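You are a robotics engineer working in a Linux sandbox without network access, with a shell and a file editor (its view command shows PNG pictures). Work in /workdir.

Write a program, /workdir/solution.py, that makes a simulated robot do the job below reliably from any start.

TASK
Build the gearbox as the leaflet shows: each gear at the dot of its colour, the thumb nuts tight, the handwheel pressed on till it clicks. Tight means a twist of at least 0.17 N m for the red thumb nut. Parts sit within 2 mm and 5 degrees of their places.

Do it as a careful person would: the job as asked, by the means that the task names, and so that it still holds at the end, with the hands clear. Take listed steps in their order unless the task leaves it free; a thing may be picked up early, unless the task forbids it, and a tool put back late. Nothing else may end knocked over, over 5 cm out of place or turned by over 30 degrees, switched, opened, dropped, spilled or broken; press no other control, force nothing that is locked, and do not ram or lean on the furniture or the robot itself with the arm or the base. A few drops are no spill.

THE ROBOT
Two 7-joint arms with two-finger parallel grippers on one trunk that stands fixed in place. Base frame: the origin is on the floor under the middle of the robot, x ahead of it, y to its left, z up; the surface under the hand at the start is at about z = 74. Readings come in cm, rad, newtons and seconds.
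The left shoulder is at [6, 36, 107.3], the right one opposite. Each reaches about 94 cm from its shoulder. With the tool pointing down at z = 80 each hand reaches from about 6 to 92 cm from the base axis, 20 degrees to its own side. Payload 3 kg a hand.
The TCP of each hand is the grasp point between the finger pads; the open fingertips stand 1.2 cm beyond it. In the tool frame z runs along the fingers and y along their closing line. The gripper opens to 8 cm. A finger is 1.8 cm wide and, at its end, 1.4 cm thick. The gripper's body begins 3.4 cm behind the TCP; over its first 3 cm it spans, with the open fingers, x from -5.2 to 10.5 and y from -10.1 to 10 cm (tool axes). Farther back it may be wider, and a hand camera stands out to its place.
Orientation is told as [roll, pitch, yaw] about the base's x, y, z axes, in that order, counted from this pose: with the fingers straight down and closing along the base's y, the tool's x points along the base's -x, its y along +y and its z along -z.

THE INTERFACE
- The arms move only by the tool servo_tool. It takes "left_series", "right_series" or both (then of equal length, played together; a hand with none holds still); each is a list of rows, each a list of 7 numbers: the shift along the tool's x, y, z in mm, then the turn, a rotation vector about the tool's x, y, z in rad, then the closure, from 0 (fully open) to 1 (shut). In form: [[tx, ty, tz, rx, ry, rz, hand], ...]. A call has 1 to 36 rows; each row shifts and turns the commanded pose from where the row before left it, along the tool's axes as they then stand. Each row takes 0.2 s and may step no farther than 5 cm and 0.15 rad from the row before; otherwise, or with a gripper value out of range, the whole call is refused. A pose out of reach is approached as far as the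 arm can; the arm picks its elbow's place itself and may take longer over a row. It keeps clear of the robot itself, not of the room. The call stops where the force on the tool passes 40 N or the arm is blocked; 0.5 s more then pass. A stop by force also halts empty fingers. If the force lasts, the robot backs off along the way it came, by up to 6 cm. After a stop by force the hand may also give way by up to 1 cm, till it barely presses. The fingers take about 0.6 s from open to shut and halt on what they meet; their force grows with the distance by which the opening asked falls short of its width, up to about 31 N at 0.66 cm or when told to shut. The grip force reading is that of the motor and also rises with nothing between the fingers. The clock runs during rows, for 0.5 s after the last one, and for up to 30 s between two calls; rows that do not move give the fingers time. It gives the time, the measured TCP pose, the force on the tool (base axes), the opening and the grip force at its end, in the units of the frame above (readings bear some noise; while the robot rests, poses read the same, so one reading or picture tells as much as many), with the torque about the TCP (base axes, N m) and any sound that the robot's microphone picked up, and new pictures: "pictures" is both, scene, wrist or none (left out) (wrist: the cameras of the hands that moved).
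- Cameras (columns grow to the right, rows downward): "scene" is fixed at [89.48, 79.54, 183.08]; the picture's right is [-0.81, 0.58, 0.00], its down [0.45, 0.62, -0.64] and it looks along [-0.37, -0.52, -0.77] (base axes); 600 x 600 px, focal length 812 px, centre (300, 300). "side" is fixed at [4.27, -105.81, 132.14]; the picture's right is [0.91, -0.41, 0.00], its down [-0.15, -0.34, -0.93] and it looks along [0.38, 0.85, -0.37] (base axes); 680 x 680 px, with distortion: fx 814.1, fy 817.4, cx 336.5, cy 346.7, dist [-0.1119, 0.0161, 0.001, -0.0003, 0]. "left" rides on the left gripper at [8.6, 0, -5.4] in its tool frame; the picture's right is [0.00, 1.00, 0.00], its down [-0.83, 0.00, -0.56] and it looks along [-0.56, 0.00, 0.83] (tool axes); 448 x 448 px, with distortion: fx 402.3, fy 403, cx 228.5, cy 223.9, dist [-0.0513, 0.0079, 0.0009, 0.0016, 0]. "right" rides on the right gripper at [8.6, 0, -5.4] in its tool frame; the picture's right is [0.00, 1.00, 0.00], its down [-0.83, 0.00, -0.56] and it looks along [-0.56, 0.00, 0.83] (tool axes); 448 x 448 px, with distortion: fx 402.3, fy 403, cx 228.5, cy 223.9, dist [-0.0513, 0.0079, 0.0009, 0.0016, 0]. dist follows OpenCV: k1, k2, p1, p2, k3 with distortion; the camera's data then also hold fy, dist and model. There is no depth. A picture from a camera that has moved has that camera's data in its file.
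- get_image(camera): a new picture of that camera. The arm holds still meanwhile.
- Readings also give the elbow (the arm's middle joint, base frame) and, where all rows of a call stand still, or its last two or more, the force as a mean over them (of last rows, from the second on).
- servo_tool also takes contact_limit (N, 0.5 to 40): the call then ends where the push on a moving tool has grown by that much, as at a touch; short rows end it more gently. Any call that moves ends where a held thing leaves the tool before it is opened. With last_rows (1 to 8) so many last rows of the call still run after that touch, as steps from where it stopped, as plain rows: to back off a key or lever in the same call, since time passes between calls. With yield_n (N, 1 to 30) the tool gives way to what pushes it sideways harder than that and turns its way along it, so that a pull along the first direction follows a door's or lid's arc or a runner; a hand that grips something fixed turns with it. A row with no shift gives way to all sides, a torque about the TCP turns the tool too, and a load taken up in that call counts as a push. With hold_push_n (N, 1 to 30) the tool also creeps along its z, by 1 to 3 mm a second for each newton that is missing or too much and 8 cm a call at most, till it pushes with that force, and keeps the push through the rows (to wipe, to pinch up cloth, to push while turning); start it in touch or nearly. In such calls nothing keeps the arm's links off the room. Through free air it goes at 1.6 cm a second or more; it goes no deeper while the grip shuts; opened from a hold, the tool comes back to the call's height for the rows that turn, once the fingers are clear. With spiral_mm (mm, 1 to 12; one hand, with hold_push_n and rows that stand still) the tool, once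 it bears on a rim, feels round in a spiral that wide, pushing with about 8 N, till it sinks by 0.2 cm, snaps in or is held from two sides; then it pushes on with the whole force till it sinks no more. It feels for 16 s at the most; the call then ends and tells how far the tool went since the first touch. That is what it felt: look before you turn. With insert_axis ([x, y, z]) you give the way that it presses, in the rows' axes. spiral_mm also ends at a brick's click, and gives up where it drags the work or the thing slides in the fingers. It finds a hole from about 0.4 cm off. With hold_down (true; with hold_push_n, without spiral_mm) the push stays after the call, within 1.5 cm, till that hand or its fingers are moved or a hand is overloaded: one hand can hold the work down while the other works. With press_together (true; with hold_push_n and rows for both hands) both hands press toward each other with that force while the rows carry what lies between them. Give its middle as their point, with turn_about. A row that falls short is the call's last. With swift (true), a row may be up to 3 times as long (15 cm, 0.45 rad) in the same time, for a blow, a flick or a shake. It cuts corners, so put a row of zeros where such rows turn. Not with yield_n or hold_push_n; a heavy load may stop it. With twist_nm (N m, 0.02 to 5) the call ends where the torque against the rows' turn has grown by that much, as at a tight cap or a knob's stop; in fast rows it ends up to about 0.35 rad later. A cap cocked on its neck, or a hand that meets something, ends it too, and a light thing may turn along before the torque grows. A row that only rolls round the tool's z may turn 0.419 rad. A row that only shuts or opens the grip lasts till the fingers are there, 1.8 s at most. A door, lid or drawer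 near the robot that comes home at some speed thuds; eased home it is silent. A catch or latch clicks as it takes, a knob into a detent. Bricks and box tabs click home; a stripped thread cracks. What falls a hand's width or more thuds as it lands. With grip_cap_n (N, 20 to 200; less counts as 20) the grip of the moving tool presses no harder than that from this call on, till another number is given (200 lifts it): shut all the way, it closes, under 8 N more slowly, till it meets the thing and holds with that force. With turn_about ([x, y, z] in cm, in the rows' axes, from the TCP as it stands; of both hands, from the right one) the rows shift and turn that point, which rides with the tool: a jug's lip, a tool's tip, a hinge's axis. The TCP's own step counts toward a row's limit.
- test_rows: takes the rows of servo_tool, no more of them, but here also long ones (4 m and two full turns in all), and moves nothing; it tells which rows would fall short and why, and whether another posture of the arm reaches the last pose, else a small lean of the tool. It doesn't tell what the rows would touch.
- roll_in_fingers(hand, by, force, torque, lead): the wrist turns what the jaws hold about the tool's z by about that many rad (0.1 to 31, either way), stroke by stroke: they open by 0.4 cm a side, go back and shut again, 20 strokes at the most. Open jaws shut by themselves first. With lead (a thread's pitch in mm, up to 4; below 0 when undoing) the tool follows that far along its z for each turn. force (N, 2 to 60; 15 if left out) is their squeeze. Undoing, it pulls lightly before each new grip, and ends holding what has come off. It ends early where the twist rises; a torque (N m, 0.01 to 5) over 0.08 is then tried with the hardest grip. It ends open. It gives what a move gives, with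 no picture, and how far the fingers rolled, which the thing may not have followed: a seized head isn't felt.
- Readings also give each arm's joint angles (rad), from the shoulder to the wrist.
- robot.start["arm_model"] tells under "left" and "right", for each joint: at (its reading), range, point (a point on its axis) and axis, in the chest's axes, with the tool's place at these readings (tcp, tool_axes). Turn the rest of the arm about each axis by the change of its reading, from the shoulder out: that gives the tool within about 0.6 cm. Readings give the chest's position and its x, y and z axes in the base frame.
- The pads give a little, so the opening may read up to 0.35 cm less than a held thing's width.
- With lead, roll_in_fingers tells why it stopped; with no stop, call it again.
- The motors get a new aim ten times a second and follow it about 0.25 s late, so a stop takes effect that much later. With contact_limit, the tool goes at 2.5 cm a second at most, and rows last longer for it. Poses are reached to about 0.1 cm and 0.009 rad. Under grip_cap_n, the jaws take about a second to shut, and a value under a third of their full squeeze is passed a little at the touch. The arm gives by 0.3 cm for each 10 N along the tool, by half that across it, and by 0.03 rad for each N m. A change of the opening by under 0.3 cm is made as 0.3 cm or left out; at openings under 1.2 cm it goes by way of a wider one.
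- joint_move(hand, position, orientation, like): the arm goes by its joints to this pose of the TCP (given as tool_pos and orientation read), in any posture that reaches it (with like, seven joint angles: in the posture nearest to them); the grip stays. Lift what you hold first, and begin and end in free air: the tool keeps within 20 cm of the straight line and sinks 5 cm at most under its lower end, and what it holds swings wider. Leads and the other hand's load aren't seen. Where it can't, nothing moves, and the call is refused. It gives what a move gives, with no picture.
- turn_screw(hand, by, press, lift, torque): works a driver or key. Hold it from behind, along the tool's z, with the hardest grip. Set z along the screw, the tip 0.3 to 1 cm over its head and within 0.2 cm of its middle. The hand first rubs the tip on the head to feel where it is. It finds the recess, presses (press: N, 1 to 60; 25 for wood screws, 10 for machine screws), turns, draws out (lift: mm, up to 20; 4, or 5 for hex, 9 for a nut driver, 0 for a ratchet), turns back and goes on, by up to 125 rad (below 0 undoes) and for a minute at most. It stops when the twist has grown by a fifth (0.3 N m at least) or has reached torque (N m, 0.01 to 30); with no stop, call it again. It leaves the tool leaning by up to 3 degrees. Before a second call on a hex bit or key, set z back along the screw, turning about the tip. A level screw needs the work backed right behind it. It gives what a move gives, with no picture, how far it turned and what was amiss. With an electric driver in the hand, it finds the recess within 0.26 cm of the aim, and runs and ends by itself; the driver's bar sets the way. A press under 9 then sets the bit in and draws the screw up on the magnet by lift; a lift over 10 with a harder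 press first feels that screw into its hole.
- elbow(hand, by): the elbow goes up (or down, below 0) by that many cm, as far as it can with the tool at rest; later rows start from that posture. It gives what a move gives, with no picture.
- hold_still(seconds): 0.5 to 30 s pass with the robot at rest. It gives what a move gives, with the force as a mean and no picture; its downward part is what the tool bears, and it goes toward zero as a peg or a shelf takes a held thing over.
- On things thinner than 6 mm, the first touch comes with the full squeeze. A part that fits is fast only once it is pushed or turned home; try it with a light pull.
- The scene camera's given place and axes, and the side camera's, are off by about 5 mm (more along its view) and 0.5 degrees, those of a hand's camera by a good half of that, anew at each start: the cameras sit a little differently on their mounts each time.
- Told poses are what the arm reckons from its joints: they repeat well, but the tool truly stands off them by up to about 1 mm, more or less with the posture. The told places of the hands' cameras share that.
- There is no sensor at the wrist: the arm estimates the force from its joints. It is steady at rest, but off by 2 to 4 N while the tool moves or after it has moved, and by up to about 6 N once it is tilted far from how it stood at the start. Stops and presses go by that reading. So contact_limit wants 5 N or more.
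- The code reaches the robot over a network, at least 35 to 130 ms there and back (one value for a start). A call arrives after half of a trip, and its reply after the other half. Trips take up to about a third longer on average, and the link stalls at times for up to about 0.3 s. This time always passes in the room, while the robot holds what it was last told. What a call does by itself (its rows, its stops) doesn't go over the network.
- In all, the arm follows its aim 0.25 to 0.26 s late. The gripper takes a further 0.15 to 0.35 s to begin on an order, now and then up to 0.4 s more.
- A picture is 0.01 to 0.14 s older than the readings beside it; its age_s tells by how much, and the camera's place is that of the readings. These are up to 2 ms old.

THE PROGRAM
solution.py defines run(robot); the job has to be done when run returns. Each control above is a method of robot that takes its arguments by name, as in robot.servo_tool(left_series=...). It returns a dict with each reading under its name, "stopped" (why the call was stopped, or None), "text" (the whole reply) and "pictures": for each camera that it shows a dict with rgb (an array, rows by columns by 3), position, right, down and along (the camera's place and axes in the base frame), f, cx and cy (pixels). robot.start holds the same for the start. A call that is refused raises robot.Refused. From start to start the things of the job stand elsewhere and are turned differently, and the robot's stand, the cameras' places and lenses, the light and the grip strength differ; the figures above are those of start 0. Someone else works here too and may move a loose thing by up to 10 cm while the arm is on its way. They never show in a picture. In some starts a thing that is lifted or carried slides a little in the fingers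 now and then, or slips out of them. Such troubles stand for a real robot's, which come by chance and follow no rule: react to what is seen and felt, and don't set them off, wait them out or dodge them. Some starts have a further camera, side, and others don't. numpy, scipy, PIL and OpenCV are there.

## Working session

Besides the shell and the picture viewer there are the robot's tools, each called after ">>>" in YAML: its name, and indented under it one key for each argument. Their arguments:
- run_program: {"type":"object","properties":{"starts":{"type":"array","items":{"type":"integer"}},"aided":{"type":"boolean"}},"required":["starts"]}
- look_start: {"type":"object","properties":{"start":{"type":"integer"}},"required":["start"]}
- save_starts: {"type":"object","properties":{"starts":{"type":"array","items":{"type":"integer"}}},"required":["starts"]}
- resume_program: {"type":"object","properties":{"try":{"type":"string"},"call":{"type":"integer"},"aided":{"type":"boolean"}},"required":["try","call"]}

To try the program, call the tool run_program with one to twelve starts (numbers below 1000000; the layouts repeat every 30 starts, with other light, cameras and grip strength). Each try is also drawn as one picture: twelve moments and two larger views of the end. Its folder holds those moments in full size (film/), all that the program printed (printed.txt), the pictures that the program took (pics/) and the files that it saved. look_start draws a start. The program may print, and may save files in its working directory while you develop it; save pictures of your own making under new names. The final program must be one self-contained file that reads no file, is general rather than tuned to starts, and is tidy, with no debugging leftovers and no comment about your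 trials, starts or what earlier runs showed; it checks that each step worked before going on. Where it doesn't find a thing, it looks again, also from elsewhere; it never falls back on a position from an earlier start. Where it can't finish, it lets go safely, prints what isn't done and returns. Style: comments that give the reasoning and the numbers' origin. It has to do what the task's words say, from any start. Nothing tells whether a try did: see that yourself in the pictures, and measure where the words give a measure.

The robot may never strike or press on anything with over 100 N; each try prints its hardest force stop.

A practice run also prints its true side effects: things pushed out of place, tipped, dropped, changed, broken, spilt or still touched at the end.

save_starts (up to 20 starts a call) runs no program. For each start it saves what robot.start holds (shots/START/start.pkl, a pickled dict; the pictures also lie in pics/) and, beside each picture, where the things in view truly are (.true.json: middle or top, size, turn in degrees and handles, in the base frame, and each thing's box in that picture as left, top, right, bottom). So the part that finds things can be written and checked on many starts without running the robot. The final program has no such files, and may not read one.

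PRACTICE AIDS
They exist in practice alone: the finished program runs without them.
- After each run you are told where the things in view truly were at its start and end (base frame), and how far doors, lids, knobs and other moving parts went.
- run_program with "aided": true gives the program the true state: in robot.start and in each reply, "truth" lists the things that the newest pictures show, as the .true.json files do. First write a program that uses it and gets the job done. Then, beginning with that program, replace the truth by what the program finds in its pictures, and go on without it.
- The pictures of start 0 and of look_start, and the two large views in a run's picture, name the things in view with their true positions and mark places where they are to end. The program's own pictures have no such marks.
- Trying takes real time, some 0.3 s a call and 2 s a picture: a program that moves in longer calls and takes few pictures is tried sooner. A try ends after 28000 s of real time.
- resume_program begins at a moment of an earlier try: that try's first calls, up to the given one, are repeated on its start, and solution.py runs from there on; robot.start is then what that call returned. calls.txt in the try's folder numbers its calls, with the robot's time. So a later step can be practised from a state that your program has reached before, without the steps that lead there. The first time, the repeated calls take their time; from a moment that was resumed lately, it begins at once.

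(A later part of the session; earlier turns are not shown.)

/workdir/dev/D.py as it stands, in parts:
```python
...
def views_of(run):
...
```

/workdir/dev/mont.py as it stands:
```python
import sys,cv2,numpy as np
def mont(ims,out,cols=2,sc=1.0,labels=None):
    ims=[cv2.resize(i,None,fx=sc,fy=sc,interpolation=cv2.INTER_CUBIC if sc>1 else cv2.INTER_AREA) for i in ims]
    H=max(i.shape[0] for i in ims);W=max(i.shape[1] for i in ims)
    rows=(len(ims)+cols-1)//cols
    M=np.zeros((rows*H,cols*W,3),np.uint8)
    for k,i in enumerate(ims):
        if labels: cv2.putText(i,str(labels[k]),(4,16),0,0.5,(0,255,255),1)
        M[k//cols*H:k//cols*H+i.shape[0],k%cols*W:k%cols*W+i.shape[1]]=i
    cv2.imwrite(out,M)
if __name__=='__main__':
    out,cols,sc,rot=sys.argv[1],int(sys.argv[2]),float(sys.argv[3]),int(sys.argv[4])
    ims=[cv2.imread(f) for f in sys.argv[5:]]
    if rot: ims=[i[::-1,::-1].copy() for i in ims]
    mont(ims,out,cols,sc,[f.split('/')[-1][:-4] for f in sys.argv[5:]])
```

>>> run_program:
  starts: [0,1,4,5,9,13]

```text
start 0: the program ran to its end; ended at 1074 s after 783 calls; force stops 6, the hardest at 118 N; side effects: gb bearing3 is still touched; gb lid is still touched; picture: runs/017_start0/film.png
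truly, at the start (base frame, cm): gearbox base middle [62.8, 5.8, 77.3], turned 90.0 degrees; orange pinion middle [46.1, 47.1, 76.9], turned -65.0 degrees; yellow double gear middle [60.8, 43.7, 76.4], turned 93.0 degrees; blue output gear middle [64.6, 28.2, 76.4], turned 32.0 degrees; ball bearing middle [40.4, 35.5, 76.4], turned -86.0 degrees; ball bearing middle [40.8, 30.1, 76.4], turned -86.0 degrees; ball bearing middle [41.2, 24.7, 76.4], turned -86.0 degrees; ball bearing middle [35.0, 35.1, 76.4], turned -86.0 degrees; ball bearing middle [35.4, 29.7, 76.4], turned -86.0 degrees; ball bearing middle [35.8, 24.3, 76.4], turned -86.0 degrees; white spacer middle [46.8, -28.2, 75.6], turned 173.0 degrees; white spacer middle [34.0, -12.9, 75.6], turned 138.0 degrees; white spacer middle [37.9, -17.5, 75.6], turned 160.0 degrees; white spacer middle [57.8, -26.1, 77.0], turned -140.0 degrees; teal top plate middle [44.5, 12.9, 75.3], turned -169.0 degrees; red thumb nut middle [66.9, -8.8, 74.7], turned 89.0 degrees
truly, at the end (base frame, cm): gearbox base middle [60.6, 1.8, 77.3], turned 91.0 degrees; orange pinion middle [59.6, -9.2, 76.3], turned 8.0 degrees; yellow double gear middle [35.9, -52.0, 105.3], turned 33.0 degrees; blue output gear middle [38.1, -48.9, 104.8], turned -16.0 degrees; ball bearing middle [44.6, 32.8, 74.3], turned -60.0 degrees; ball bearing middle [60.6, 1.8, 75.8], turned -103.0 degrees; ball bearing middle [60.6, 5.6, 75.8], turned -124.0 degrees; ball bearing middle [35.9, -52.0, 107.0], turned -166.0 degrees; ball bearing middle [38.2, -48.8, 106.7], turned -129.0 degrees; ball bearing middle [60.7, -2.1, 75.9], turned -126.0 degrees; white spacer middle [63.5, -6.0, 77.5], turned 95.0 degrees; white spacer middle [57.7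, 9.5, 77.5], turned 178.0 degrees; white spacer middle [63.1, 9.6, 77.5], turned -77.0 degrees; white spacer middle [58.0, -6.1, 77.5], turned -127.0 degrees; teal top plate middle [35.9, -52.0, 106.4], turned -125.0 degrees; red thumb nut middle [66.7, -12.3, 75.1], turned 178.0 degrees
Trying again: the blue gear has moved.
Trying again: the left hand was stopped on its way: stopped (left hand): the held thing left the tool; the commanded pose is now the measured one.
Trying again: the bearing is not in its seat.
Trying again: the left hand was stopped on its way: stopped (left hand): the force on the tool passed its limit at 52 N (the readings are from after the stop); the commanded pose is now the measured one.
Trying again: the right hand was stopped on its way: stopped (right hand): the force on the tool passed its limit at 59 N (the readings are from after the stop); the commanded pose is now the measured one.
Trying again: the hand met something on its way to the bearing.
Trying again: the right hand was stopped on its way: stopped (right hand): the force on the tool passed its limit at 85 N (the readings are from after the stop); the commanded pose is now the measured one.
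Trying again: the right hand was stopped on its way: stopped (right hand): the force on the tool passed its limit at 118 N (the readings are from after the stop); the commanded pose is now the measured one.
Giving up: the bearing did not go in.
While clearing up: the right hand was stopped on its way: stopped (right hand): the force on the tool passed its limit at 99 N (the readings are from after the stop); the commanded pose is now the measured one.
Not fitted: bearing, bearing, thumb nut, thumb nut, thumb nut, thumb nut, handwheel.

start 1: the program ran to its end; ended at 903 s after 621 calls; force stops 2, the hardest at 120 N; side effects: none; picture: runs/017_start1/film.png
truly, at the start (base frame, cm): gearbox base middle [48.5, -4.7, 77.3], turned -86.0 degrees; orange pinion middle [62.6, -12.0, 76.9], turned 144.0 degrees; yellow double gear middle [50.5, 21.4, 77.1], turned -93.0 degrees; blue output gear middle [59.9, 20.0, 76.4], turned 112.0 degrees; ball bearing middle [36.3, 25.5, 76.4], turned -86.0 degrees; ball bearing middle [36.7, 20.2, 76.4], turned -86.0 degrees; ball bearing middle [37.1, 14.8, 76.4], turned -86.0 degrees; ball bearing middle [30.9, 25.1, 76.4], turned -86.0 degrees; ball bearing middle [31.3, 19.7, 76.4], turned -86.0 degrees; ball bearing middle [31.8, 14.4, 76.4], turned -86.0 degrees; white spacer middle [36.2, -39.3, 75.6], turned 0.0 degrees; white spacer middle [27.5, -9.9, 75.6], turned 172.0 degrees; white spacer middle [59.2, -30.1, 77.0], turned 30.0 degrees; white spacer middle [58.3, -17.1, 75.6], turned 148.0 degrees; teal top plate middle [35.2, -6.0, 75.7], turned -96.0 degrees; red thumb nut middle [43.4, -20.1, 74.7], turned -40.0 degrees
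truly, at the end (base frame, cm): gearbox base middle [58.1, 3.6, 77.3], turned -107.0 degrees; orange pinion middle [59.6, 7.5, 78.7], turned 161.0 degrees; yellow double gear middle [58.1, 3.6, 78.1], turned -125.0 degrees; blue output gear middle [56.9, -0.1, 78.0], turned 68.0 degrees; ball bearing middle [59.1, 6.7, 80.8], turned -142.0 degrees; ball bearing middle [59.2, 7.3, 75.9], turned -152.0 degrees; ball bearing middle [56.9, -0.1, 75.8], turned -137.0 degrees; ball bearing middle [58.0, 3.6, 79.9], turned -123.0 degrees; ball bearing middle [56.9, -0.1, 79.9], turned -150.0 degrees; ball bearing middle [58.1, 3.6, 75.8], turned -130.0 degrees; white spacer middle [57.9, 11.8, 77.5], turned -3.0 degrees; white spacer middle [62.9, 10.3, 77.5], turned 107.0 degrees; white spacer middle [58.3, -4.7, 77.5], turned 75.0 degrees; white spacer middle [53.1, -3.0, 77.5], turned 147.0 degrees; teal top plate middle [58.0, 3.6, 79.6], turned -107.0 degrees; red thumb nut middle [43.4, -20.1, 74.7], turned -40.0 degrees
Trying again: there is no room to grasp the yellow gear.
Trying again: lifting the bearing: stopped in row 5 (right hand): the held thing left the tool; the commanded pose is now the measured one.
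Trying again: the gearbox is not where it was.
Trying again: the right hand was stopped on its way: stopped (right hand): the force on the tool passed its limit at 49 N (the readings are from after the stop); the commanded pose is now the measured one.
Trying again: the right hand was stopped on its way: stopped (right hand): the force on the tool passed its limit at 120 N (the readings are from after the stop); the commanded pose is now the measured one.
Trying again: the right hand was stopped on its way: stopped (right hand): the held thing left the tool; the commanded pose is now the measured one.
Trying again: the left hand was stopped on its way: stopped (left hand): the held thing left the tool; the commanded pose is now the measured one.
Giving up: the bearing did not go in.
Not fitted: bearing, thumb nut, thumb nut, thumb nut, thumb nut, handwheel.

start 4: the program ran to its end; ended at 1141 s after 710 calls; force stops 3, the hardest at 42 N; side effects: none; picture: runs/017_start4/film.png
truly, at the start (base frame, cm): gearbox base middle [52.4, 11.0, 77.3], turned -85.0 degrees; orange pinion middle [65.5, 28.9, 76.9], turned 47.0 degrees; yellow double gear middle [79.4, 34.6, 76.4], turned 163.0 degrees; blue output gear middle [57.7, 33.4, 77.1], turned -90.0 degrees; ball bearing middle [47.4, 37.4, 76.4], turned -100.0 degrees; ball bearing middle [46.5, 32.1, 76.4], turned -100.0 degrees; ball bearing middle [45.5, 26.8, 76.4], turned -100.0 degrees; ball bearing middle [42.1, 38.4, 76.4], turned -100.0 degrees; ball bearing middle [41.2, 33.1, 76.4], turned -100.0 degrees; ball bearing middle [40.2, 27.8, 76.4], turned -100.0 degrees; white spacer middle [57.6, -30.5, 75.6], turned 100.0 degrees; white spacer middle [35.2, -1.9,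 75.6], turned -26.0 degrees; white spacer middle [43.1, -28.7, 75.6], turned -112.0 degrees; white spacer middle [68.0, -10.8, 75.6], turned 135.0 degrees; teal top plate middle [35.7, 12.9, 75.4], turned 88.0 degrees; red thumb nut middle [45.3, -6.0, 74.7], turned 63.0 degrees
truly, at the end (base frame, cm): gearbox base middle [52.4, 10.7, 77.3], turned -85.0 degrees; orange pinion middle [52.1, 14.5, 78.5], turned 29.0 degrees; yellow double gear middle [33.5, -6.9, 76.1], turned 94.0 degrees; blue output gear middle [32.8, -10.7, 76.4], turned -114.0 degrees; ball bearing middle [52.5, 10.7, 75.9], turned -140.0 degrees; ball bearing middle [32.1, -10.4, 78.1], turned -137.0 degrees; ball bearing middle [52.8, 6.8, 75.8], turned -139.0 degrees; ball bearing middle [32.4, -6.6, 77.8], turned -167.0 degrees; ball bearing middle [66.0, 6.0, 74.3], turned -162.0 degrees; ball bearing middle [52.1, 14.5, 75.9], turned -138.0 degrees; white spacer middle [50.5, 2.7, 77.5], turned 59.0 degrees; white spacer middle [55.8, 3.2, 77.5], turned -8.0 degrees; white spacer middle [54.3, 18.7, 77.5], turned -146.0 degrees; white spacer middle [48.9, 18.2, 77.5], turned 108.0 degrees; teal top plate middle [32.8, -6.7, 77.1], turned 84.0 degrees; red thumb nut middle [45.3, -6.0, 74.7], turned 63.0 degrees
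Trying again: the bearing is not in its seat.
Trying again: lifting the bearing: stopped in row 5 (left hand): the held thing left the tool; the commanded pose is now the measured one.
Trying again: the bearing is not where it was seen.
Trying again: there is no room to grasp the bearing.
Trying again: the gearbox is not where it was.
Trying again: lifting the bearing: stopped in row 6 (left hand): the held thing left the tool; the commanded pose is now the measured one.
Giving up: the bearing did not go in.
Not fitted: bearing, bearing, thumb nut, thumb nut, thumb nut, thumb nut, handwheel.

start 5: the program ran to its end; ended at 1724 s after 1164 calls; force stops 1, the hardest at 72 N; side effects: none; picture: runs/017_start5/film.png
truly, at the start (base frame, cm): gearbox base middle [56.0, 2.3, 77.3], turned -95.0 degrees; orange pinion middle [39.0, 21.2, 76.9], turned 49.0 degrees; yellow double gear middle [66.5, 26.5, 76.4], turned -92.0 degrees; blue output gear middle [56.1, 23.5, 76.3], turned -109.0 degrees; ball bearing middle [46.0, 38.8, 76.4], turned -96.0 degrees; ball bearing middle [45.4, 33.5, 76.4], turned -96.0 degrees; ball bearing middle [44.8, 28.1, 76.4], turned -96.0 degrees; ball bearing middle [40.6, 39.4, 76.4], turned -96.0 degrees; ball bearing middle [40.0, 34.1, 76.4], turned -96.0 degrees; ball bearing middle [39.5, 28.7, 76.4], turned -96.0 degrees; white spacer middle [47.3, -8.2, 75.6], turned -174.0 degrees; white spacer middle [39.4, -8.6, 75.6], turned 154.0 degrees; white spacer middle [67.0, -9.6, 75.6], turned -71.0 degrees; white spacer middle [38.0, -28.8, 75.6], turned -145.0 degrees; teal top plate middle [43.0, 4.6, 75.7], turned -89.0 degrees; red thumb nut middle [54.4, -15.3, 76.1], turned 139.0 degrees
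truly, at the end (base frame, cm): gearbox base middle [56.0, 2.3, 77.3], turned -95.0 degrees; orange pinion middle [56.3, 6.2, 78.5], turned 40.0 degrees; yellow double gear middle [44.3, -11.8, 76.4], turned -148.0 degrees; blue output gear middle [42.5, -15.4, 76.4], turned -101.0 degrees; ball bearing middle [56.0, 2.3, 75.8], turned -132.0 degrees; ball bearing middle [56.3, 6.2, 75.9], turned -139.0 degrees; ball bearing middle [42.6, -15.4, 78.2], turned -154.0 degrees; ball bearing middle [44.3, -11.8, 77.9], turned -161.0 degrees; ball bearing middle [34.0, 4.0, 74.3], turned -118.0 degrees; ball bearing middle [55.7, -1.6, 75.8], turned -139.0 degrees; white spacer middle [52.7, -5.2, 77.5], turned 136.0 degrees; white spacer middle [58.0, -5.7, 77.5], turned 166.0 degrees; white spacer middle [59.3, 9.9, 77.5], turned -28.0 degrees; white spacer middle [53.9, 10.3, 77.5], turned -136.0 degrees; teal top plate middle [44.3, -11.8, 77.5], turned -115.0 degrees; red thumb nut middle [54.4, -15.3, 76.1], turned 139.0 degrees
Trying again: the bearing can't be brought upright into a hand.
Trying again: the right hand was stopped on its way: stopped (right hand): the force on the tool passed its limit at 72 N (the readings are from after the stop); the commanded pose is now the measured one.
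Trying again: the bearing can't be brought upright into a hand.
Trying again: the bearing can't be brought upright into a hand.
Trying again: the bearing can't be brought upright into a hand.
Trying again: the bearing can't be brought upright into a hand.
Giving up: the bearing did not go in.
Not fitted: bearing, thumb nut, thumb nut, thumb nut, thumb nut, handwheel.

start 9: the program ran to its end; ended at 843 s after 611 calls; force stops 5, the hardest at 66 N; side effects: none; picture: runs/017_start9/film.png
truly, at the start (base frame, cm): gearbox base middle [62.7, 2.0, 77.3], turned -1.0 degrees; orange pinion middle [74.6, 13.4, 76.9], turned 156.0 degrees; yellow double gear middle [76.0, 39.7, 76.4], turned -26.0 degrees; blue output gear middle [63.3, 22.1, 77.1], turned -87.0 degrees; ball bearing middle [52.2, 38.6, 76.4], turned -82.0 degrees; ball bearing middle [52.9, 33.3, 76.4], turned -82.0 degrees; ball bearing middle [53.6, 27.9, 76.4], turned -82.0 degrees; ball bearing middle [46.8, 37.9, 76.4], turned -82.0 degrees; ball bearing middle [47.5, 32.5, 76.4], turned -82.0 degrees; ball bearing middle [48.3, 27.2, 76.4], turned -82.0 degrees; white spacer middle [36.7, -1.1, 75.6], turned 95.0 degrees; white spacer middle [69.8, -21.4, 75.6], turned 47.0 degrees; white spacer middle [43.9, -27.5, 75.6], turned 3.0 degrees; white spacer middle [40.8, -22.0, 75.6], turned 105.0 degrees; teal top plate middle [44.7, 12.5, 75.7], turned -84.0 degrees; red thumb nut middle [58.7, -15.7, 76.1], turned -90.0 degrees
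truly, at the end (base frame, cm): gearbox base middle [66.3, 3.1, 77.3], turned -5.0 degrees; orange pinion middle [36.6, -15.5, 76.9], turned 154.0 degrees; yellow double gear middle [40.2, -14.1, 76.4], turned -40.0 degrees; blue output gear middle [43.6, -12.5, 76.4], turned -70.0 degrees; ball bearing middle [40.2, -14.1, 78.1], turned -94.0 degrees; ball bearing middle [43.6, -12.5, 78.2], turned -76.0 degrees; ball bearing middle [66.3, 3.1, 75.8], turned -81.0 degrees; ball bearing middle [36.6, -15.5, 77.9], turned -72.0 degrees; ball bearing middle [62.5, 3.5, 75.8], turned -157.0 degrees; ball bearing middle [70.2, 2.8, 75.8], turned -41.0 degrees; white spacer middle [74.2, 5.1, 77.5], turned 175.0 degrees; white spacer middle [58.4, 1.1, 77.5], turned 45.0 degrees; white spacer middle [58.8, 6.5, 77.5], turned 37.0 degrees; white spacer middle [73.8, -0.2, 77.5], turned 137.0 degrees; teal top plate middle [40.2, -14.0, 77.5], turned -157.0 degrees; red thumb nut middle [58.7, -15.7, 76.1], turned -90.0 degrees
Trying again: lifting the top plate: stopped in row 5 (right hand): the held thing left the tool; the commanded pose is now the measured one.
Trying again: the gearbox is not where it was.
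Trying again: the left hand was stopped on its way: stopped in row 5 (left hand): the force on the tool passed its limit at 62 N (the readings are from after the stop); the commanded pose is now the measured one.
Trying again: the left hand was stopped on its way: stopped (left hand): the force on the tool passed its limit at 66 N (the readings are from after the stop); the commanded pose is now the measured one.
Trying again: the left hand was stopped on its way: stopped (left hand): the force on the tool passed its limit at 62 N (the readings are from after the stop); the commanded pose is now the measured one.
Trying again: the gearbox is not where it was.
Trying again: the right hand was stopped on its way: stopped in row 5 (right hand): the force on the tool passed its limit at 50 N (the readings are from after the stop); the commanded pose is now the measured one.
Giving up: the bearing did not go in.
Not fitted: bearing, thumb nut, thumb nut, thumb nut, thumb nut, handwheel.

start 13: the program ran to its end; ended at 1270 s after 810 calls; force stops 1, the hardest at 40 N; side effects: none; picture: runs/017_start13/film.png
truly, at the start (base frame, cm): gearbox base middle [62.7, 1.2, 77.3], turned -88.0 degrees; orange pinion middle [55.5, 19.0, 76.9], turned -141.0 degrees; yellow double gear middle [67.8, 30.7, 77.1], turned -87.0 degrees; blue output gear middle [73.7, 21.1, 76.3], turned -84.0 degrees; ball bearing middle [57.9, 40.9, 76.4], turned -95.0 degrees; ball bearing middle [57.4, 35.5, 76.4], turned -95.0 degrees; ball bearing middle [56.9, 30.1, 76.4], turned -95.0 degrees; ball bearing middle [52.5, 41.4, 76.4], turned -95.0 degrees; ball bearing middle [52.0, 36.0, 76.4], turned -95.0 degrees; ball bearing middle [51.5, 30.6, 76.4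], turned -95.0 degrees; white spacer middle [69.2, -32.7, 75.6], turned -107.0 degrees; white spacer middle [76.3, -35.4, 77.0], turned 138.0 degrees; white spacer middle [49.5, -30.1, 75.6], turned -151.0 degrees; white spacer middle [74.3, -5.9, 75.6], turned -134.0 degrees; teal top plate middle [48.2, 1.1, 75.7], turned -88.0 degrees; red thumb nut middle [68.1, -19.5, 74.7], turned 157.0 degrees
truly, at the end (base frame, cm): gearbox base middle [62.6, 2.6, 77.3], turned -88.0 degrees; orange pinion middle [62.5, 6.5, 78.5], turned -154.0 degrees; yellow double gear middle [53.2, -16.8, 76.1], turned -147.0 degrees; blue output gear middle [51.1, -20.2, 76.4], turned -157.0 degrees; ball bearing middle [62.6, 2.6, 75.8], turned -130.0 degrees; ball bearing middle [51.8, -20.4, 78.1], turned -152.0 degrees; ball bearing middle [62.8, -1.2, 75.8], turned -102.0 degrees; ball bearing middle [54.0, -17.3, 77.5], turned -159.0 degrees; ball bearing middle [46.1, 20.0, 74.3], turned -112.0 degrees; ball bearing middle [62.5, 6.5, 75.8], turned -150.0 degrees; white spacer middle [60.2, -5.2, 77.5], turned -95.0 degrees; white spacer middle [65.1, 10.6, 77.5], turned 103.0 degrees; white spacer middle [65.5, -5.0, 77.5], turned -85.0 degrees; white spacer middle [59.6, 10.3, 77.5], turned -61.0 degrees; teal top plate middle [53.8, -17.2, 77.1], turned -126.0 degrees; red thumb nut middle [68.1, -19.5, 74.7], turned 157.0 degrees
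Trying again: the left hand was stopped on its way: stopped in row 3 (left hand): the held thing left the tool; the commanded pose is now the measured one.
Trying again: the right hand was stopped on its way: stopped (right hand): the held thing left the tool; the commanded pose is now the measured one.
Trying again: the gearbox is not where it was.
Trying again: the gearbox is not where it was.
Trying again: the gearbox is not where it was.
Trying again: there is no room to grasp the bearing.
Trying again: there is no room to grasp the bearing.
Trying again: there is no room to grasp the bearing.
Giving up: the bearing did not go in.
Not fitted: bearing, thumb nut, thumb nut, thumb nut, thumb nut, handwheel.
```

```bash
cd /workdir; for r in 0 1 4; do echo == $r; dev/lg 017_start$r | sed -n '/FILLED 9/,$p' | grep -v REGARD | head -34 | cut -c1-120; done
```

```text
== 0
[376] FILLED 9 spacer cpu 1
[380] INSPECT right top plate [44.54 12.9  75.36] lean 13
[388] PICKED right top plate pitch 0 [0.  0.  0.9] 3.7
[395] TRACK [-0.08 -0.02  0.  ] 0.0
[400] SINK top plate True [ 0.02 -0.01 -0.04]
[405] TRACK [ 0.03 -0.01 -0.  ] -0.1
[405] SITS top plate [-0.048  0.01   0.014] 0.2 0.92 0.8
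[405] FILLED 10 top plate cpu 3
[410] INSPECT left bearing [40.28 35.45 76.38] lean 0
[418] PICKED left bearing pitch 0 [0.   0.   0.97] 2.09
[419] PRINT Trying again: the left hand was stopped on its way: stopped (left hand): the held thing left the tool; the c
[457] STOCK [('bearing', 3), ('blue gear', 0), ('yellow gear', 0), ('orange pinion', 0), ('spacer', 0), ('top plate', 0)
[461] INSPECT right bearing [35.33 29.71 76.34] lean 0
[469] PICKED right bearing pitch 0 [0.   0.   0.97] 2.04
[471] TRACK [-0.06  0.03  0.  ] 0.2
[471] LEAN [ 0.09 -0.06  0.  ]
[476] SINK bearing True [0.03 0.04 0.02]
[478] SINK bearing True [ 0.08 -0.03  0.45]
[481] TRACK [0.   0.02 0.  ] -0.1
[493] TRACK [ 0.08 -0.03  0.01] 0.4
[493] SITS bearing [0.018 0.029 0.039] 0.2 0.91 0.95
[493] FILLED 11 bearing cpu 13
[497] INSPECT right bearing [34.91 35.08 76.37] lean 0
[505] PICKED right bearing pitch 0 [0.   0.   0.97] 2.04
[507] TRACK [ 0.02 -0.03  0.03] -0.2
[507] LEAN [-0.03 -0.05  0.  ]
[511] SINK bearing True [ 0.01 -0.    0.01]
[513] SINK bearing True [0.13 0.02 0.47]
[516] TRACK [0.   0.08 0.1 ] 0.1
[527] TRACK [ 0.19 -0.04  0.27] -0.2
[527] SITS bearing [-0.177 -0.023  0.374] 1.8 0.91 0.96
[527] PRINT Trying again: the bearing is not in its seat.
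[565] STOCK [('bearing', 2), ('blue gear', 0), ('yellow gear', 0), ('orange pinion', 0), ('spacer', 0), ('top plate', 0)
[570] INSPECT left bearing [62.73  5.8  79.8 ] lean 0
== 1
[387] FILLED 9 spacer cpu 2
[391] INSPECT left top plate [35.18 -5.96 75.82] lean 0
[399] PICKED left top plate pitch 0 [-0.    0.    0.75] 3.71
[406] TRACK [-0.02  0.11  0.  ] 0.0
[410] SINK top plate True [0.04 0.01 0.06]
[415] TRACK [-0.05 -0.06  0.  ] 0.0
[415] SITS top plate [ 0.038  0.042 -0.01 ] 0.1 0.93 0.87
[415] FILLED 10 top plate cpu 1
[420] INSPECT right bearing [31.33 19.74 76.35] lean 0
[428] PICKED right bearing pitch 0 [0.   0.   0.97] 2.06
[430] TRACK [ 0.04 -0.03 -0.07] -0.2
[430] LEAN [-0.03 -0.08  0.  ]
[433] SINK bearing True [-0.01  0.01  0.06]
[435] SINK bearing True [0.09 0.02 0.47]
[438] TRACK [0.04 0.04 0.  ] -0.1
[450] TRACK [-0.06 -0.06  0.  ] -0.0
[450] SITS bearing [ 0.004 -0.004  0.033] 1.6 0.91 0.96
[450] FILLED 11 bearing cpu 2
[454] INSPECT right bearing [30.92 25.13 76.4 ] lean 0
[462] PICKED right bearing pitch 0 [0.   0.   0.97] 2.06
[464] TRACK [ 0.03 -0.    0.  ] -0.0
[464] LEAN [-0.06  0.03  0.  ]
[467] SINK bearing True [0.07 0.05 0.02]
[469] SINK bearing True [-0.02  0.02  0.45]
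[472] TRACK [0.01 0.01 0.  ] 0.0
[484] TRACK [0.01 0.07 0.  ] 0.2
[484] SITS bearing [ 0.009  0.001 -0.039] 2.0 0.93 0.97
[484] FILLED 12 bearing cpu 2
[488] INSPECT right bearing [36.28 25.55 76.33] lean 0
[495] PRINT Trying again: lifting the bearing: stopped in row 5 (right hand): the held thing left the tool; the commande
[534] STOCK [('bearing', 1), ('blue gear', 0), ('yellow gear', 0), ('orange pinion', 0), ('spacer', 0), ('top plate', 0)
[538] INSPECT right bearing [36.31 25.56 76.34] lean 0
[546] PICKED right bearing pitch 0 [0.   0.   0.97] 2.03
[548] TRACK [ 0.02 -0.2   0.  ] 0.2
== 4
[335] FILLED 9 spacer cpu 3
[339] INSPECT left top plate [35.78 12.78 75.28] lean 6
[347] PICKED left top plate pitch 0 [3.8  0.   0.75] 3.72
[354] TRACK [ 0.08 -0.12  0.  ] -0.1
[356] SINK top plate True [ 0.04 -0.01 -0.13]
[361] TRACK [-0.03  0.02  0.  ] 0.1
[361] SITS top plate [ 0.038 -0.037 -0.032] 0.2 0.93 0.82
[361] FILLED 10 top plate cpu 2
[365] INSPECT left bearing [46.44 32.06 76.42] lean 0
[373] PICKED left bearing pitch 0 [0.   0.   0.97] 2.05
[375] TRACK [ 0.04 -0.    0.  ] 0.1
[375] LEAN [-0.07  0.05  0.  ]
[378] SINK bearing True [ 0.03 -0.03  0.03]
[380] SINK bearing True [ 0.01 -0.01  0.4 ]
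[383] TRACK [ 0.   -0.01  0.  ] -0.1
[395] TRACK [-0.05  0.01  0.01] -0.0
[395] SITS bearing [ 0.08  -0.072 -0.121] 0.5 0.89 0.95
[395] FILLED 11 bearing cpu 2
[399] INSPECT left bearing [42.15 38.38 76.37] lean 0
[407] PICKED left bearing pitch 0 [0.   0.   0.97] 2.05
[409] TRACK [-0.02  0.02  0.03] 0.1
[409] LEAN [-0.04  0.09  0.  ]
[414] SINK bearing True [0.04 0.01 0.06]
[416] SINK bearing True [ 0.01 -0.    0.23]
[419] TRACK [ 0.03 -0.06  0.1 ] 0.0
[430] TRACK [ 0.16 -0.07  0.27] 0.0
[430] SITS bearing [-0.158  0.091  0.521] 1.6 0.92 0.99
[430] PRINT Trying again: the bearing is not in its seat.
[467] STOCK [('bearing', 2), ('blue gear', 0), ('yellow gear', 0), ('orange pinion', 0), ('spacer', 0), ('top plate', 0)
[472] INSPECT left bearing [52.86  6.71 79.7 ] lean 0
[476] INSPECT left bearing [52.39 10.6  80.01] lean 0
[483] PRINT Trying again: lifting the bearing: stopped in row 5 (left hand): the held thing left the tool; the commanded
[521] STOCK [('bearing', 2), ('blue gear', 0), ('yellow gear', 0), ('orange pinion', 0), ('spacer', 0), ('top plate', 0)
[525] INSPECT right bearing [52.31 10.72 80.62] lean 0
```

```bash
cd /workdir && dev/lg 017_start1 | sed -n '/^.548/,$p' | grep -v REGARD | head -12 | cut -c1-120;  for r in 5 9 13; do echo == $r; dev/lg 017_start$r | sed -n '/FILLED 10/,$p' | grep -E "SINK|SITS|PRINT|LEAN|TRACK" | head -24 | cut -c1-100; done
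```

```text
[548] TRACK [ 0.02 -0.2   0.  ] 0.2
[548] LEAN [-0.2  -0.09  0.  ]
[550] SINK bearing True [0.07 0.09 0.07]
[553] SINK bearing False [0.06 0.1  1.08]
[556] PRINT Trying again: the gearbox is not where it was.
[559] PRINT Trying again: the right hand was stopped on its way: stopped (right hand): the force on the tool passed its 
[562] PRINT Trying again: the right hand was stopped on its way: stopped (right hand): the force on the tool passed its 
[565] PRINT Trying again: the right hand was stopped on its way: stopped (right hand): the held thing left the tool; the
[604] STOCK [('bearing', 1), ('blue gear', 0), ('yellow gear', 0), ('orange pinion', 0), ('spacer', 0), ('top plate', 0)
[609] INSPECT left bearing [60.17  9.54 81.31] lean 0
[617] PICKED left bearing pitch 0 [0.   0.   0.97] 2.03
[619] PRINT Trying again: the left hand was stopped on its way: stopped (left hand): the held thing left the tool; the c
== 5
[404] TRACK [0.02 0.02 0.  ] 0.2
[404] LEAN [-0.01 -0.09  0.  ]
[409] SINK bearing True [ 0.12 -0.02  0.02]
[411] SINK bearing True [-0.02 -0.04  0.52]
[414] TRACK [0.02 0.01 0.  ] -0.0
[425] TRACK [-0.03 -0.11  0.01] -0.3
[425] SITS bearing [ 0.035 -0.064 -0.04 ] 1.0 0.92 0.96
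[439] TRACK [-0.01 -0.05  0.03] 0.3
[439] LEAN [-0.07  0.1   0.  ]
[442] SINK bearing True [ 0.05 -0.08  0.04]
[444] SINK bearing True [ 0.03 -0.02  0.38]
[447] TRACK [0.02 0.02 0.1 ] -0.2
[458] TRACK [ 0.08 -0.03  0.27] 0.1
[458] SITS bearing [-0.091  0.035  0.202] 1.0 0.92 0.96
[560] PRINT Trying again: the bearing can't be brought upright into a hand.
[632] PRINT Trying again: the right hand was stopped on its way: stopped (right hand): the force on 
[768] PRINT Trying again: the bearing can't be brought upright into a hand.
[899] PRINT Trying again: the bearing can't be brought upright into a hand.
[1029] PRINT Trying again: the bearing can't be brought upright into a hand.
[1163] PRINT Trying again: the bearing can't be brought upright into a hand.
[1163] PRINT Giving up: the bearing did not go in.
[1164] PRINT Not fitted: bearing, thumb nut, thumb nut, thumb nut, thumb nut, handwheel.
== 9
[454] TRACK [ 0.08 -0.05  0.02] 0.1
[454] LEAN [-0.02  0.02  0.  ]
[458] SINK bearing True [ 0.06 -0.08  0.01]
[460] SINK bearing True [0.02 0.04 0.48]
[463] TRACK [ 0.   -0.02  0.  ] -0.1
[474] TRACK [-0.12  0.02  0.  ] 0.1
[474] SITS bearing [0.053 0.005 0.061] 1.0 0.91 0.97
[488] TRACK [0.01 0.01 0.  ] 0.0
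[488] LEAN [ 0.07 -0.    0.  ]
[490] SINK bearing True [ 0.05 -0.03  0.06]
[492] SINK bearing True [ 0.05 -0.02  0.35]
[495] TRACK [-0.01  0.04  0.  ] -0.1
[504] TRACK [ 0.08 -0.02  0.  ] 0.2
[504] SITS bearing [ 0.075 -0.051 -0.092] 0.5 0.92 0.96
[518] TRACK [-0.02  0.    0.  ] 0.1
[518] LEAN [0.39 0.17 0.  ]
[524] SINK bearing True [ 0.06 -0.15  0.02]
[527] SINK bearing False [0.06 0.04 0.93]
[530] PRINT Trying again: the gearbox is not where it was.
[534] PRINT Trying again: the left hand was stopped on its way: stopped in row 5 (left hand): the fo
[537] PRINT Trying again: the left hand was stopped on its way: stopped (left hand): the force on th
[540] PRINT Trying again: the left hand was stopped on its way: stopped (left hand): the force on th
[598] PRINT Trying again: the gearbox is not where it was.
[602] PRINT Trying again: the right hand was stopped on its way: stopped in row 5 (right hand): the 
== 13
[479] TRACK [-0.18  0.03  0.07] -0.0
[479] LEAN [0.04 0.   0.  ]
[482] SINK bearing True [ 0.07 -0.05  0.01]
[484] SINK bearing True [ 0.03 -0.04  0.37]
[487] TRACK [-0.06  0.03  0.  ] 0.0
[499] TRACK [ 0.06 -0.02  0.  ] 0.2
[499] SITS bearing [ 0.029 -0.061 -0.035] 0.6 0.89 0.96
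[513] TRACK [0.04 0.03 0.  ] 0.1
[513] LEAN [-0.01  0.03  0.  ]
[515] SINK bearing True [ 0.05 -0.08  0.  ]
[517] SINK bearing True [0.07 0.02 0.38]
[520] TRACK [ 0.01 -0.04  0.  ] 0.0
[531] TRACK [0.03 0.01 0.  ] -0.4
[531] SITS bearing [ 0.058 -0.057 -0.062] 0.8 0.9 0.96
[545] TRACK [ 0.04 -0.15  0.  ] 0.2
[545] LEAN [-0.04  0.5   0.  ]
[549] SINK bearing True [0.02 0.03 0.01]
[552] SINK bearing False [0.09 0.03 1.33]
[555] PRINT Trying again: the gearbox is not where it was.
[617] PRINT Trying again: the gearbox is not where it was.
[675] PRINT Trying again: the gearbox is not where it was.
[725] PRINT Trying again: there is no room to grasp the bearing.
[767] PRINT Trying again: there is no room to grasp the bearing.
[809] PRINT Trying again: there is no room to grasp the bearing.
```

```bash
cd /workdir && dev/calls 017_start0 470 493 170; for r in 0 1 4 5 9 13; do grep -B3 -m1 "passed its limit" runs/017_start$r/log.txt | tail -2 | sed -E "s/'insert_axis': \[[^]]*\],? ?//; s/ T \[[^]]*\]//; s/ +/ /g" | cut -c1-220; done
```

```text
[470] joint r 0 t 609.3 p [62.59, 9.69, 86.81] [-0.003, 0.002, 1.177] F [1.4, 0.0, 1.1] w 2.04 31.4 
[471] look right sight_seat<lower
[471] REGARD [-0.01 0.02 0.99] by [-0. -0. 0.01] [-0. 0. 0.5] like 0.95
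[471] TRACK [-0.06 0.03 0. ] 0.2
[471] LEAN [ 0.09 -0.06 0. ]
[472] servo r 2 {'cl': 10} t 612.7 p [62.82, 9.59, 82.11] [0.005, -0.002, 1.176] F [-0.4, 0.0, 1.0] w 2.04 30.4 
[473] servo r 1 t 613.4 p [62.7, 9.69, 82.02] [-0.005, 0.002, 1.176] F [-0.7, 0.1, 0.3] w 2.04 31.0 
[474] servo r 1 t 614.2 p [62.81, 9.62, 82.13] [0.005, -0.002, 1.176] F [1.0, -1.3, 0.6] w 2.04 30.6 
[475] servo r 1 t 614.9 p [62.74, 9.68, 82.02] [-0.004, 0.002, 1.176] F [-0.1, -1.0, 1.7] w 2.04 30.8 
[476] servo r 1 {'cl': 8} t 615.8 p [62.76, 9.68, 81.48] [0.004, -0.004, 1.175] F [0.8, -0.6, 5.5] w 2.04 31.4 
[476] SINK bearing True [0.03 0.04 0.02]
[477] servo r 1 t 616.6 p [62.67, 9.72, 81.5] [-0.007, -0.005, 1.175] F [1.0, -0.2, 4.4] w 2.04 31.1 
[478] servo r 1 {'cl': 8} t 617.7 p [62.73, 9.67, 81.31] [0.002, -0.004, 1.185] F [0.8, 1.0, 1.5] w 2.04 30.8 STOP1 touch
[478] SINK bearing True [ 0.08 -0.03 0.45]
[479] servo r 1 t 618.8 p [62.58, 9.64, 81.29] [0.004, 0.005, 1.176] F [2.5, -0.6, 1.0] w 3.15 0.0 
[480] servo r 3 t 620.0 p [62.6, 9.63, 87.22] [0.004, 0.005, 1.176] F [1.4, -0.3, 0.6] w 3.15 0.1 
[481] look right press<secure
[481] TRACK [0. 0.02 0. ] -0.1
[482] servo r 1 t 621.2 p [62.6, 9.63, 87.31] [0.004, 0.005, 1.176] F [1.3, -0.1, 0.6] w 1.15 0.1 
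[483] servo r 2 t 622.1 p [62.71, 9.78, 82.72] [-0.007, -0.002, 1.177] F [0.2, -1.3, 1.1] w 1.15 0.0 
[484] servo r 1 t 622.9 p [62.63, 9.71, 82.7] [0.002, -0.003, 1.177] F [0.5, 0.1, 0.9] w 1.15 0.0 
[485] servo r 1 {'cl': 8} t 624.3 p [62.68, 9.72, 81.84] [0.002, -0.003, 1.177] F [1.2, 0.1, 3.6] w 1.15 0.1 STOP1 touch
[486] servo r 8 {'hp': 29, } t 626.5 p [62.84, 9.84, 81.69] [-0.009, -0.009, 1.175] F [-2.5, -2.6, 28.1] w 1.16 0.4 
[487] servo r 6 {'hp': 4, } t 628.2 p [62.71, 9.73, 81.69] [-0.001, -0.002, 1.176] F [1.7, 1.2, 4.4] w 1.16 0.1 
[488] servo r 4 {'hp': 29, 'spiral_mm': 1.5} t 645.2 p [62.62, 9.7, 81.38] [-0.007, 0.0, 1.177] F [3.7, -0.7, 7.5] w 1.18 0.6 the right tool went since the first touch: [
[489] servo r 3 t 646.4 p [62.53, 9.55, 87.8] [0.01, 0.002, 1.176] F [-0.2, -2.2, 0.6] w 1.15 0.1 
[490] servo r 1 t 647.6 p [62.54, 9.57, 87.83] [0.01, 0.002, 1.176] F [0.0, 0.8, 0.0] w 4.14 0.1 
[491] look right check<fill
[492] joint r 0 t 649.8 p [59.05, 8.73, 91.54] [0.0, -0.063, 0.215] F [0.6, -0.7, -0.2] w 4.14 0.1 
[493] look right view<check
[493] TRACK [ 0.08 -0.03 0.01] 0.4
[493] SITS bearing [0.018 0.029 0.039] 0.2 0.91 0.95
[493] FILLED 11 bearing cpu 13
[100] servo l 8 {'hold_push_n': 29, } t 129.1 p [62.86, 9.63, 77.33] [-0.002, -0.004, -1.578] F [-6.4, 5.1, 28.1] w 1.25 2.7 
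[101] servo l 3 t 129.8 p [62.85, 9.62, 77.33] [-0.005, -0.004, -1.579] F [-2.0, 1.1, 5.3] w 1.18 0.0 stopped in row 1 (left hand): the force on the tool passed its limit at 56 N (the readings are from after the stop); t
[558] servo r 3 t 814.2 p [48.42, -0.76, 89.14] [0.002, -0.002, 1.107] F [0.2, -0.1, -12.3] w 2.03 38.5 
[559] joint r 0 t 816.5 p [58.68, 7.1, 83.23] [0.018, 0.084, 0.033] F [-0.8, -1.2, -1.5] w 2.03 37.8 stopped (right hand): the force on the tool passed its limit at 49 N (the readings are from after the stop); the comman
[90] servo l 3 {'contact_limit': 10} t 125.6 p [52.73, 7.12, 77.7] [-0.002, -0.002, -1.487] F [-3.1, 0.1, 0.8] w 2.08 28.6 
[91] servo l 1 {'contact_limit': 8} t 126.9 p [52.71, 7.16, 77.13] [0.0, -0.002, -1.487] F [-1.2, 0.6, 0.8] w 2.08 28.9 stopped in row 1 (left hand): the force on the tool passed its limit at 40 N (the readings are from 
[631] PICKED right bearing pitch 0 [0. 0. 0.97] 2.02
[632] joint r 0 t 900.4 p [44.12, -11.84, 79.02] [0.007, 0.012, 1.04] F [0.3, -0.4, 3.0] w 2.02 42.7 stopped (right hand): the force on the tool passed its limit at 72 N (the readings are from after the stop); the comman
[533] joint l 0 t 741.9 p [41.98, -1.96, 89.01] [0.0, 0.002, -0.641] F [3.2, 0.2, -1.4] w 2.07 41.2 
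[534] servo l 5 t 743.7 p [42.23, -2.34, 79.15] [0.002, -0.002, -0.641] F [2.4, 1.4, 4.2] w 2.07 40.6 stopped in row 5 (left hand): the force on the tool passed its limit at 62 N (the readings are from after the stop); t
[212] servo l 8 {'hold_push_n': 29, } t 287.6 p [62.63, 5.01, 77.38] [0.007, -0.009, -1.522] F [-7.0, 5.4, 28.7] w 1.24 1.2 
[213] servo l 3 t 288.4 p [62.62, 5.01, 77.38] [0.001, -0.007, -1.522] F [-1.0, -0.2, 1.9] w 1.2 0.7 stopped in row 2 (left hand): the force on the tool passed its limit at 40 N (the readings are from after the stop); th
```

```bash
cd /workdir && dev/calls 017_start1 547 556 150;  dev/calls 017_start9 517 530 150;  dev/calls 017_start13 544 555 150
```

```text
[547] joint r 0 t 802.0 p [48.35, -0.74, 86.77] [0.002, -0.002, 1.061] F [-0.1, 0.2, -0.1] w 2.03 37.4 
[548] look right sight_seat<lower
[548] REGARD [-0.01 -0. 0.9 ] by [ 0. -0. 0.01] [0. 0. 2.4] like 0.95
[548] TRACK [ 0.02 -0.2 0. ] 0.2
[548] LEAN [-0.2 -0.09 0. ]
[549] servo r 2 {'cl': 10} t 804.4 p [48.17, -0.86, 83.05] [0.002, -0.002, 1.063] F [-0.1, 0.5, 0.8] w 2.03 37.6 
[550] servo r 1 {'cl': 8} t 805.3 p [48.25, -0.76, 82.52] [-0.009, 0.004, 1.063] F [-1.0, -0.4, 4.2] w 2.03 38.1 
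[550] SINK bearing True [0.07 0.09 0.07]
[551] servo r 1 t 806.2 p [48.37, -0.81, 82.48] [0.002, 0.0, 1.063] F [-1.2, -0.8, 3.0] w 2.03 37.8 
[552] servo r 1 {'cl': 8} t 807.4 p [48.4, -0.74, 82.22] [0.0, -0.005, 1.063] F [0.8, 0.3, -0.9] w 2.03 38.0 STOP1 touch
[553] servo r 4 {'hp': 10, } t 808.9 p [48.44, -0.67, 81.86] [0.005, -0.002, 1.063] F [-0.1, -0.3, 11.0] w 2.03 37.5 
[553] SINK bearing False [0.06 0.1 1.08]
[554] servo r 7 t 810.9 p [48.32, -0.86, 87.04] [0.009, 0.0, 1.061] F [0.2, -1.3, -12.3] w 2.03 37.6 
[555] joint r 0 t 811.9 p [48.4, -0.63, 86.71] [0.005, -0.002, 1.106] F [-0.6, 1.5, -5.3] w 2.03 37.8 
[556] look right sight_seat<lower
[556] REGARD [-0.04 -0. 0.95] by [-0.02 0. 0.05] [-0.6 -6.1 -2.3] like 0.95
[556] PRINT Trying again: the gearbox is not where it was.
[517] joint l 0 t 724.6 p [58.79, 2.08, 86.94] [-0.002, 0.004, -0.895] F [1.7, 0.6, -0.5] w 2.07 40.9 
[518] look left sight_seat<lower
[518] REGARD [-0.02 0.01 0.88] by [ 0. -0. -0.01] [-0. 0. 2.1] like 0.91
[518] TRACK [-0.02 0. 0. ] 0.1
[518] LEAN [0.39 0.17 0. ]
[519] servo l 2 {'cl': 10} t 727.6 p [58.88, 2.08, 83.16] [-0.002, 0.004, -0.895] F [1.2, 1.2, 0.0] w 2.07 41.0 
[520] servo l 1 t 728.3 p [58.77, 2.12, 83.15] [0.0, 0.004, -0.895] F [2.5, 0.3, -0.7] w 2.07 40.9 
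[521] servo l 1 t 729.1 p [58.88, 2.19, 83.13] [0.002, 0.012, -0.895] F [0.8, 0.2, -0.5] w 2.07 41.5 
[522] servo l 1 t 729.9 p [58.87, 2.18, 83.12] [0.0, 0.003, -0.896] F [1.5, 0.4, 0.2] w 2.07 40.9 
[523] servo l 1 {'cl': 8} t 730.7 p [58.87, 2.04, 82.64] [0.0, 0.002, -0.896] F [1.8, 1.5, 5.2] w 2.07 41.0 
[524] servo l 4 {'hp': 10, } t 732.1 p [58.91, 2.0, 82.57] [0.002, 0.0, -0.895] F [2.0, 0.9, 9.5] w 2.07 41.0 
[524] SINK bearing True [ 0.06 -0.15 0.02]
[525] servo l 1 t 732.8 p [58.56, 2.0, 82.57] [0.004, -0.002, -0.895] F [2.9, -0.3, 7.6] w 2.07 40.5 
[526] servo l 1 {'cl': 8} t 734.0 p [58.45, 1.99, 82.14] [-0.003, 0.011, -0.895] F [3.6, 0.2, -1.0] w 2.07 41.2 STOP1 touch
[527] servo l 4 {'hp': 10, } t 735.4 p [58.52, 2.02, 81.81] [-0.002, 0.005, -0.895] F [1.2, 0.7, 10.0] w 2.07 40.7 
[527] SINK bearing False [0.06 0.04 0.93]
[528] servo l 7 t 737.3 p [58.36, 2.07, 87.31] [-0.004, 0.007, -0.895] F [2.2, -0.1, -2.1] w 2.07 40.6 
[529] joint l 0 t 738.2 p [58.42, 1.98, 86.9] [-0.003, 0.007, -0.858] F [2.2, 0.3, -0.3] w 2.07 40.9 
[530] look left sight_seat<lower
[530] REGARD [-0. 0.01 0.88] by [ 0.02 0. -0. ] [-0. 0. 2.2] like 0.78
[530] PRINT Trying again: the gearbox is not where it was.
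[544] joint l 0 t 764.8 p [62.46, 4.87, 86.81] [-0.003, 0.005, -0.876] F [0.2, 0.6, -1.1] w 2.04 30.8 
[545] look left sight_seat<lower
[545] REGARD [-0.09 0.01 0.93] by [ 0. -0. -0.01] [ 0. 0. -0.8] like 0.92
[545] TRACK [ 0.04 -0.15 0. ] 0.2
[545] LEAN [-0.04 0.5 0. ]
[546] servo l 2 {'cl': 10} t 767.0 p [62.51, 5.08, 83.17] [0.002, -0.002, -0.876] F [0.0, -0.6, 0.0] w 2.04 31.0 
[547] servo l 1 t 767.8 p [62.51, 5.08, 83.05] [0.003, 0.01, -0.876] F [0.1, -0.9, -0.2] w 2.04 31.4 
[548] servo l 1 t 768.6 p [62.48, 5.0, 83.18] [-0.004, 0.005, -0.876] F [0.0, 0.1, -0.8] w 2.04 30.9 
[549] servo l 1 {'cl': 8} t 769.6 p [62.49, 5.07, 82.51] [0.004, -0.002, -0.876] F [0.6, -0.1, 4.6] w 2.04 30.8 
[549] SINK bearing True [0.02 0.03 0.01]
[550] servo l 1 t 770.4 p [62.49, 4.62, 82.45] [0.0, 0.004, -0.876] F [0.0, 2.2, 4.1] w 2.04 31.5 
[551] servo l 1 {'cl': 8} t 771.5 p [62.52, 4.61, 82.31] [-0.002, 0.005, -0.876] F [0.9, 0.1, -1.9] w 2.04 31.2 STOP1 touch
[552] servo l 4 {'hp': 10, } t 772.8 p [62.6, 4.57, 82.16] [0.0, 0.0, -0.876] F [-0.4, 1.2, 9.9] w 2.04 31.4 
[552] SINK bearing False [0.09 0.03 1.33]
[553] servo l 7 t 775.1 p [62.46, 4.57, 87.61] [-0.002, 0.01, -0.876] F [0.3, -0.7, -10.3] w 2.04 31.6 
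[554] joint l 0 t 776.0 p [62.62, 4.6, 87.01] [0.004, 0.0, -0.892] F [-0.6, 1.8, -5.4] w 2.04 30.6 
[555] look left sight_seat<lower
[555] REGARD [-0.19 0.01 1.04] by [-0.1 0. 0.1] [-1.1 10.3 1. ] like 0.84
[555] PRINT Trying again: the gearbox is not where it was.
```

```bash
cd /workdir && cat > /tmp/a.py <<'E'
exec(open('dev/D.py').read())
ims=[];L=[]
for run,ns in (('017_start1',(548,556)),('017_start9',(518,530)),('017_start13',(545,555))):
    V=views_of(run)
    for v in V:
        if v.n in ns:
            ims.append(v.rgb[:,:,::-1].copy()); L.append(f'{run} {v.n}')
mont(ims[0::2]+ims[1::2],'v/a.png',3,1.0,L[0::2]+L[1::2])
E
python /tmp/a.py
```

```text
(no output)
```

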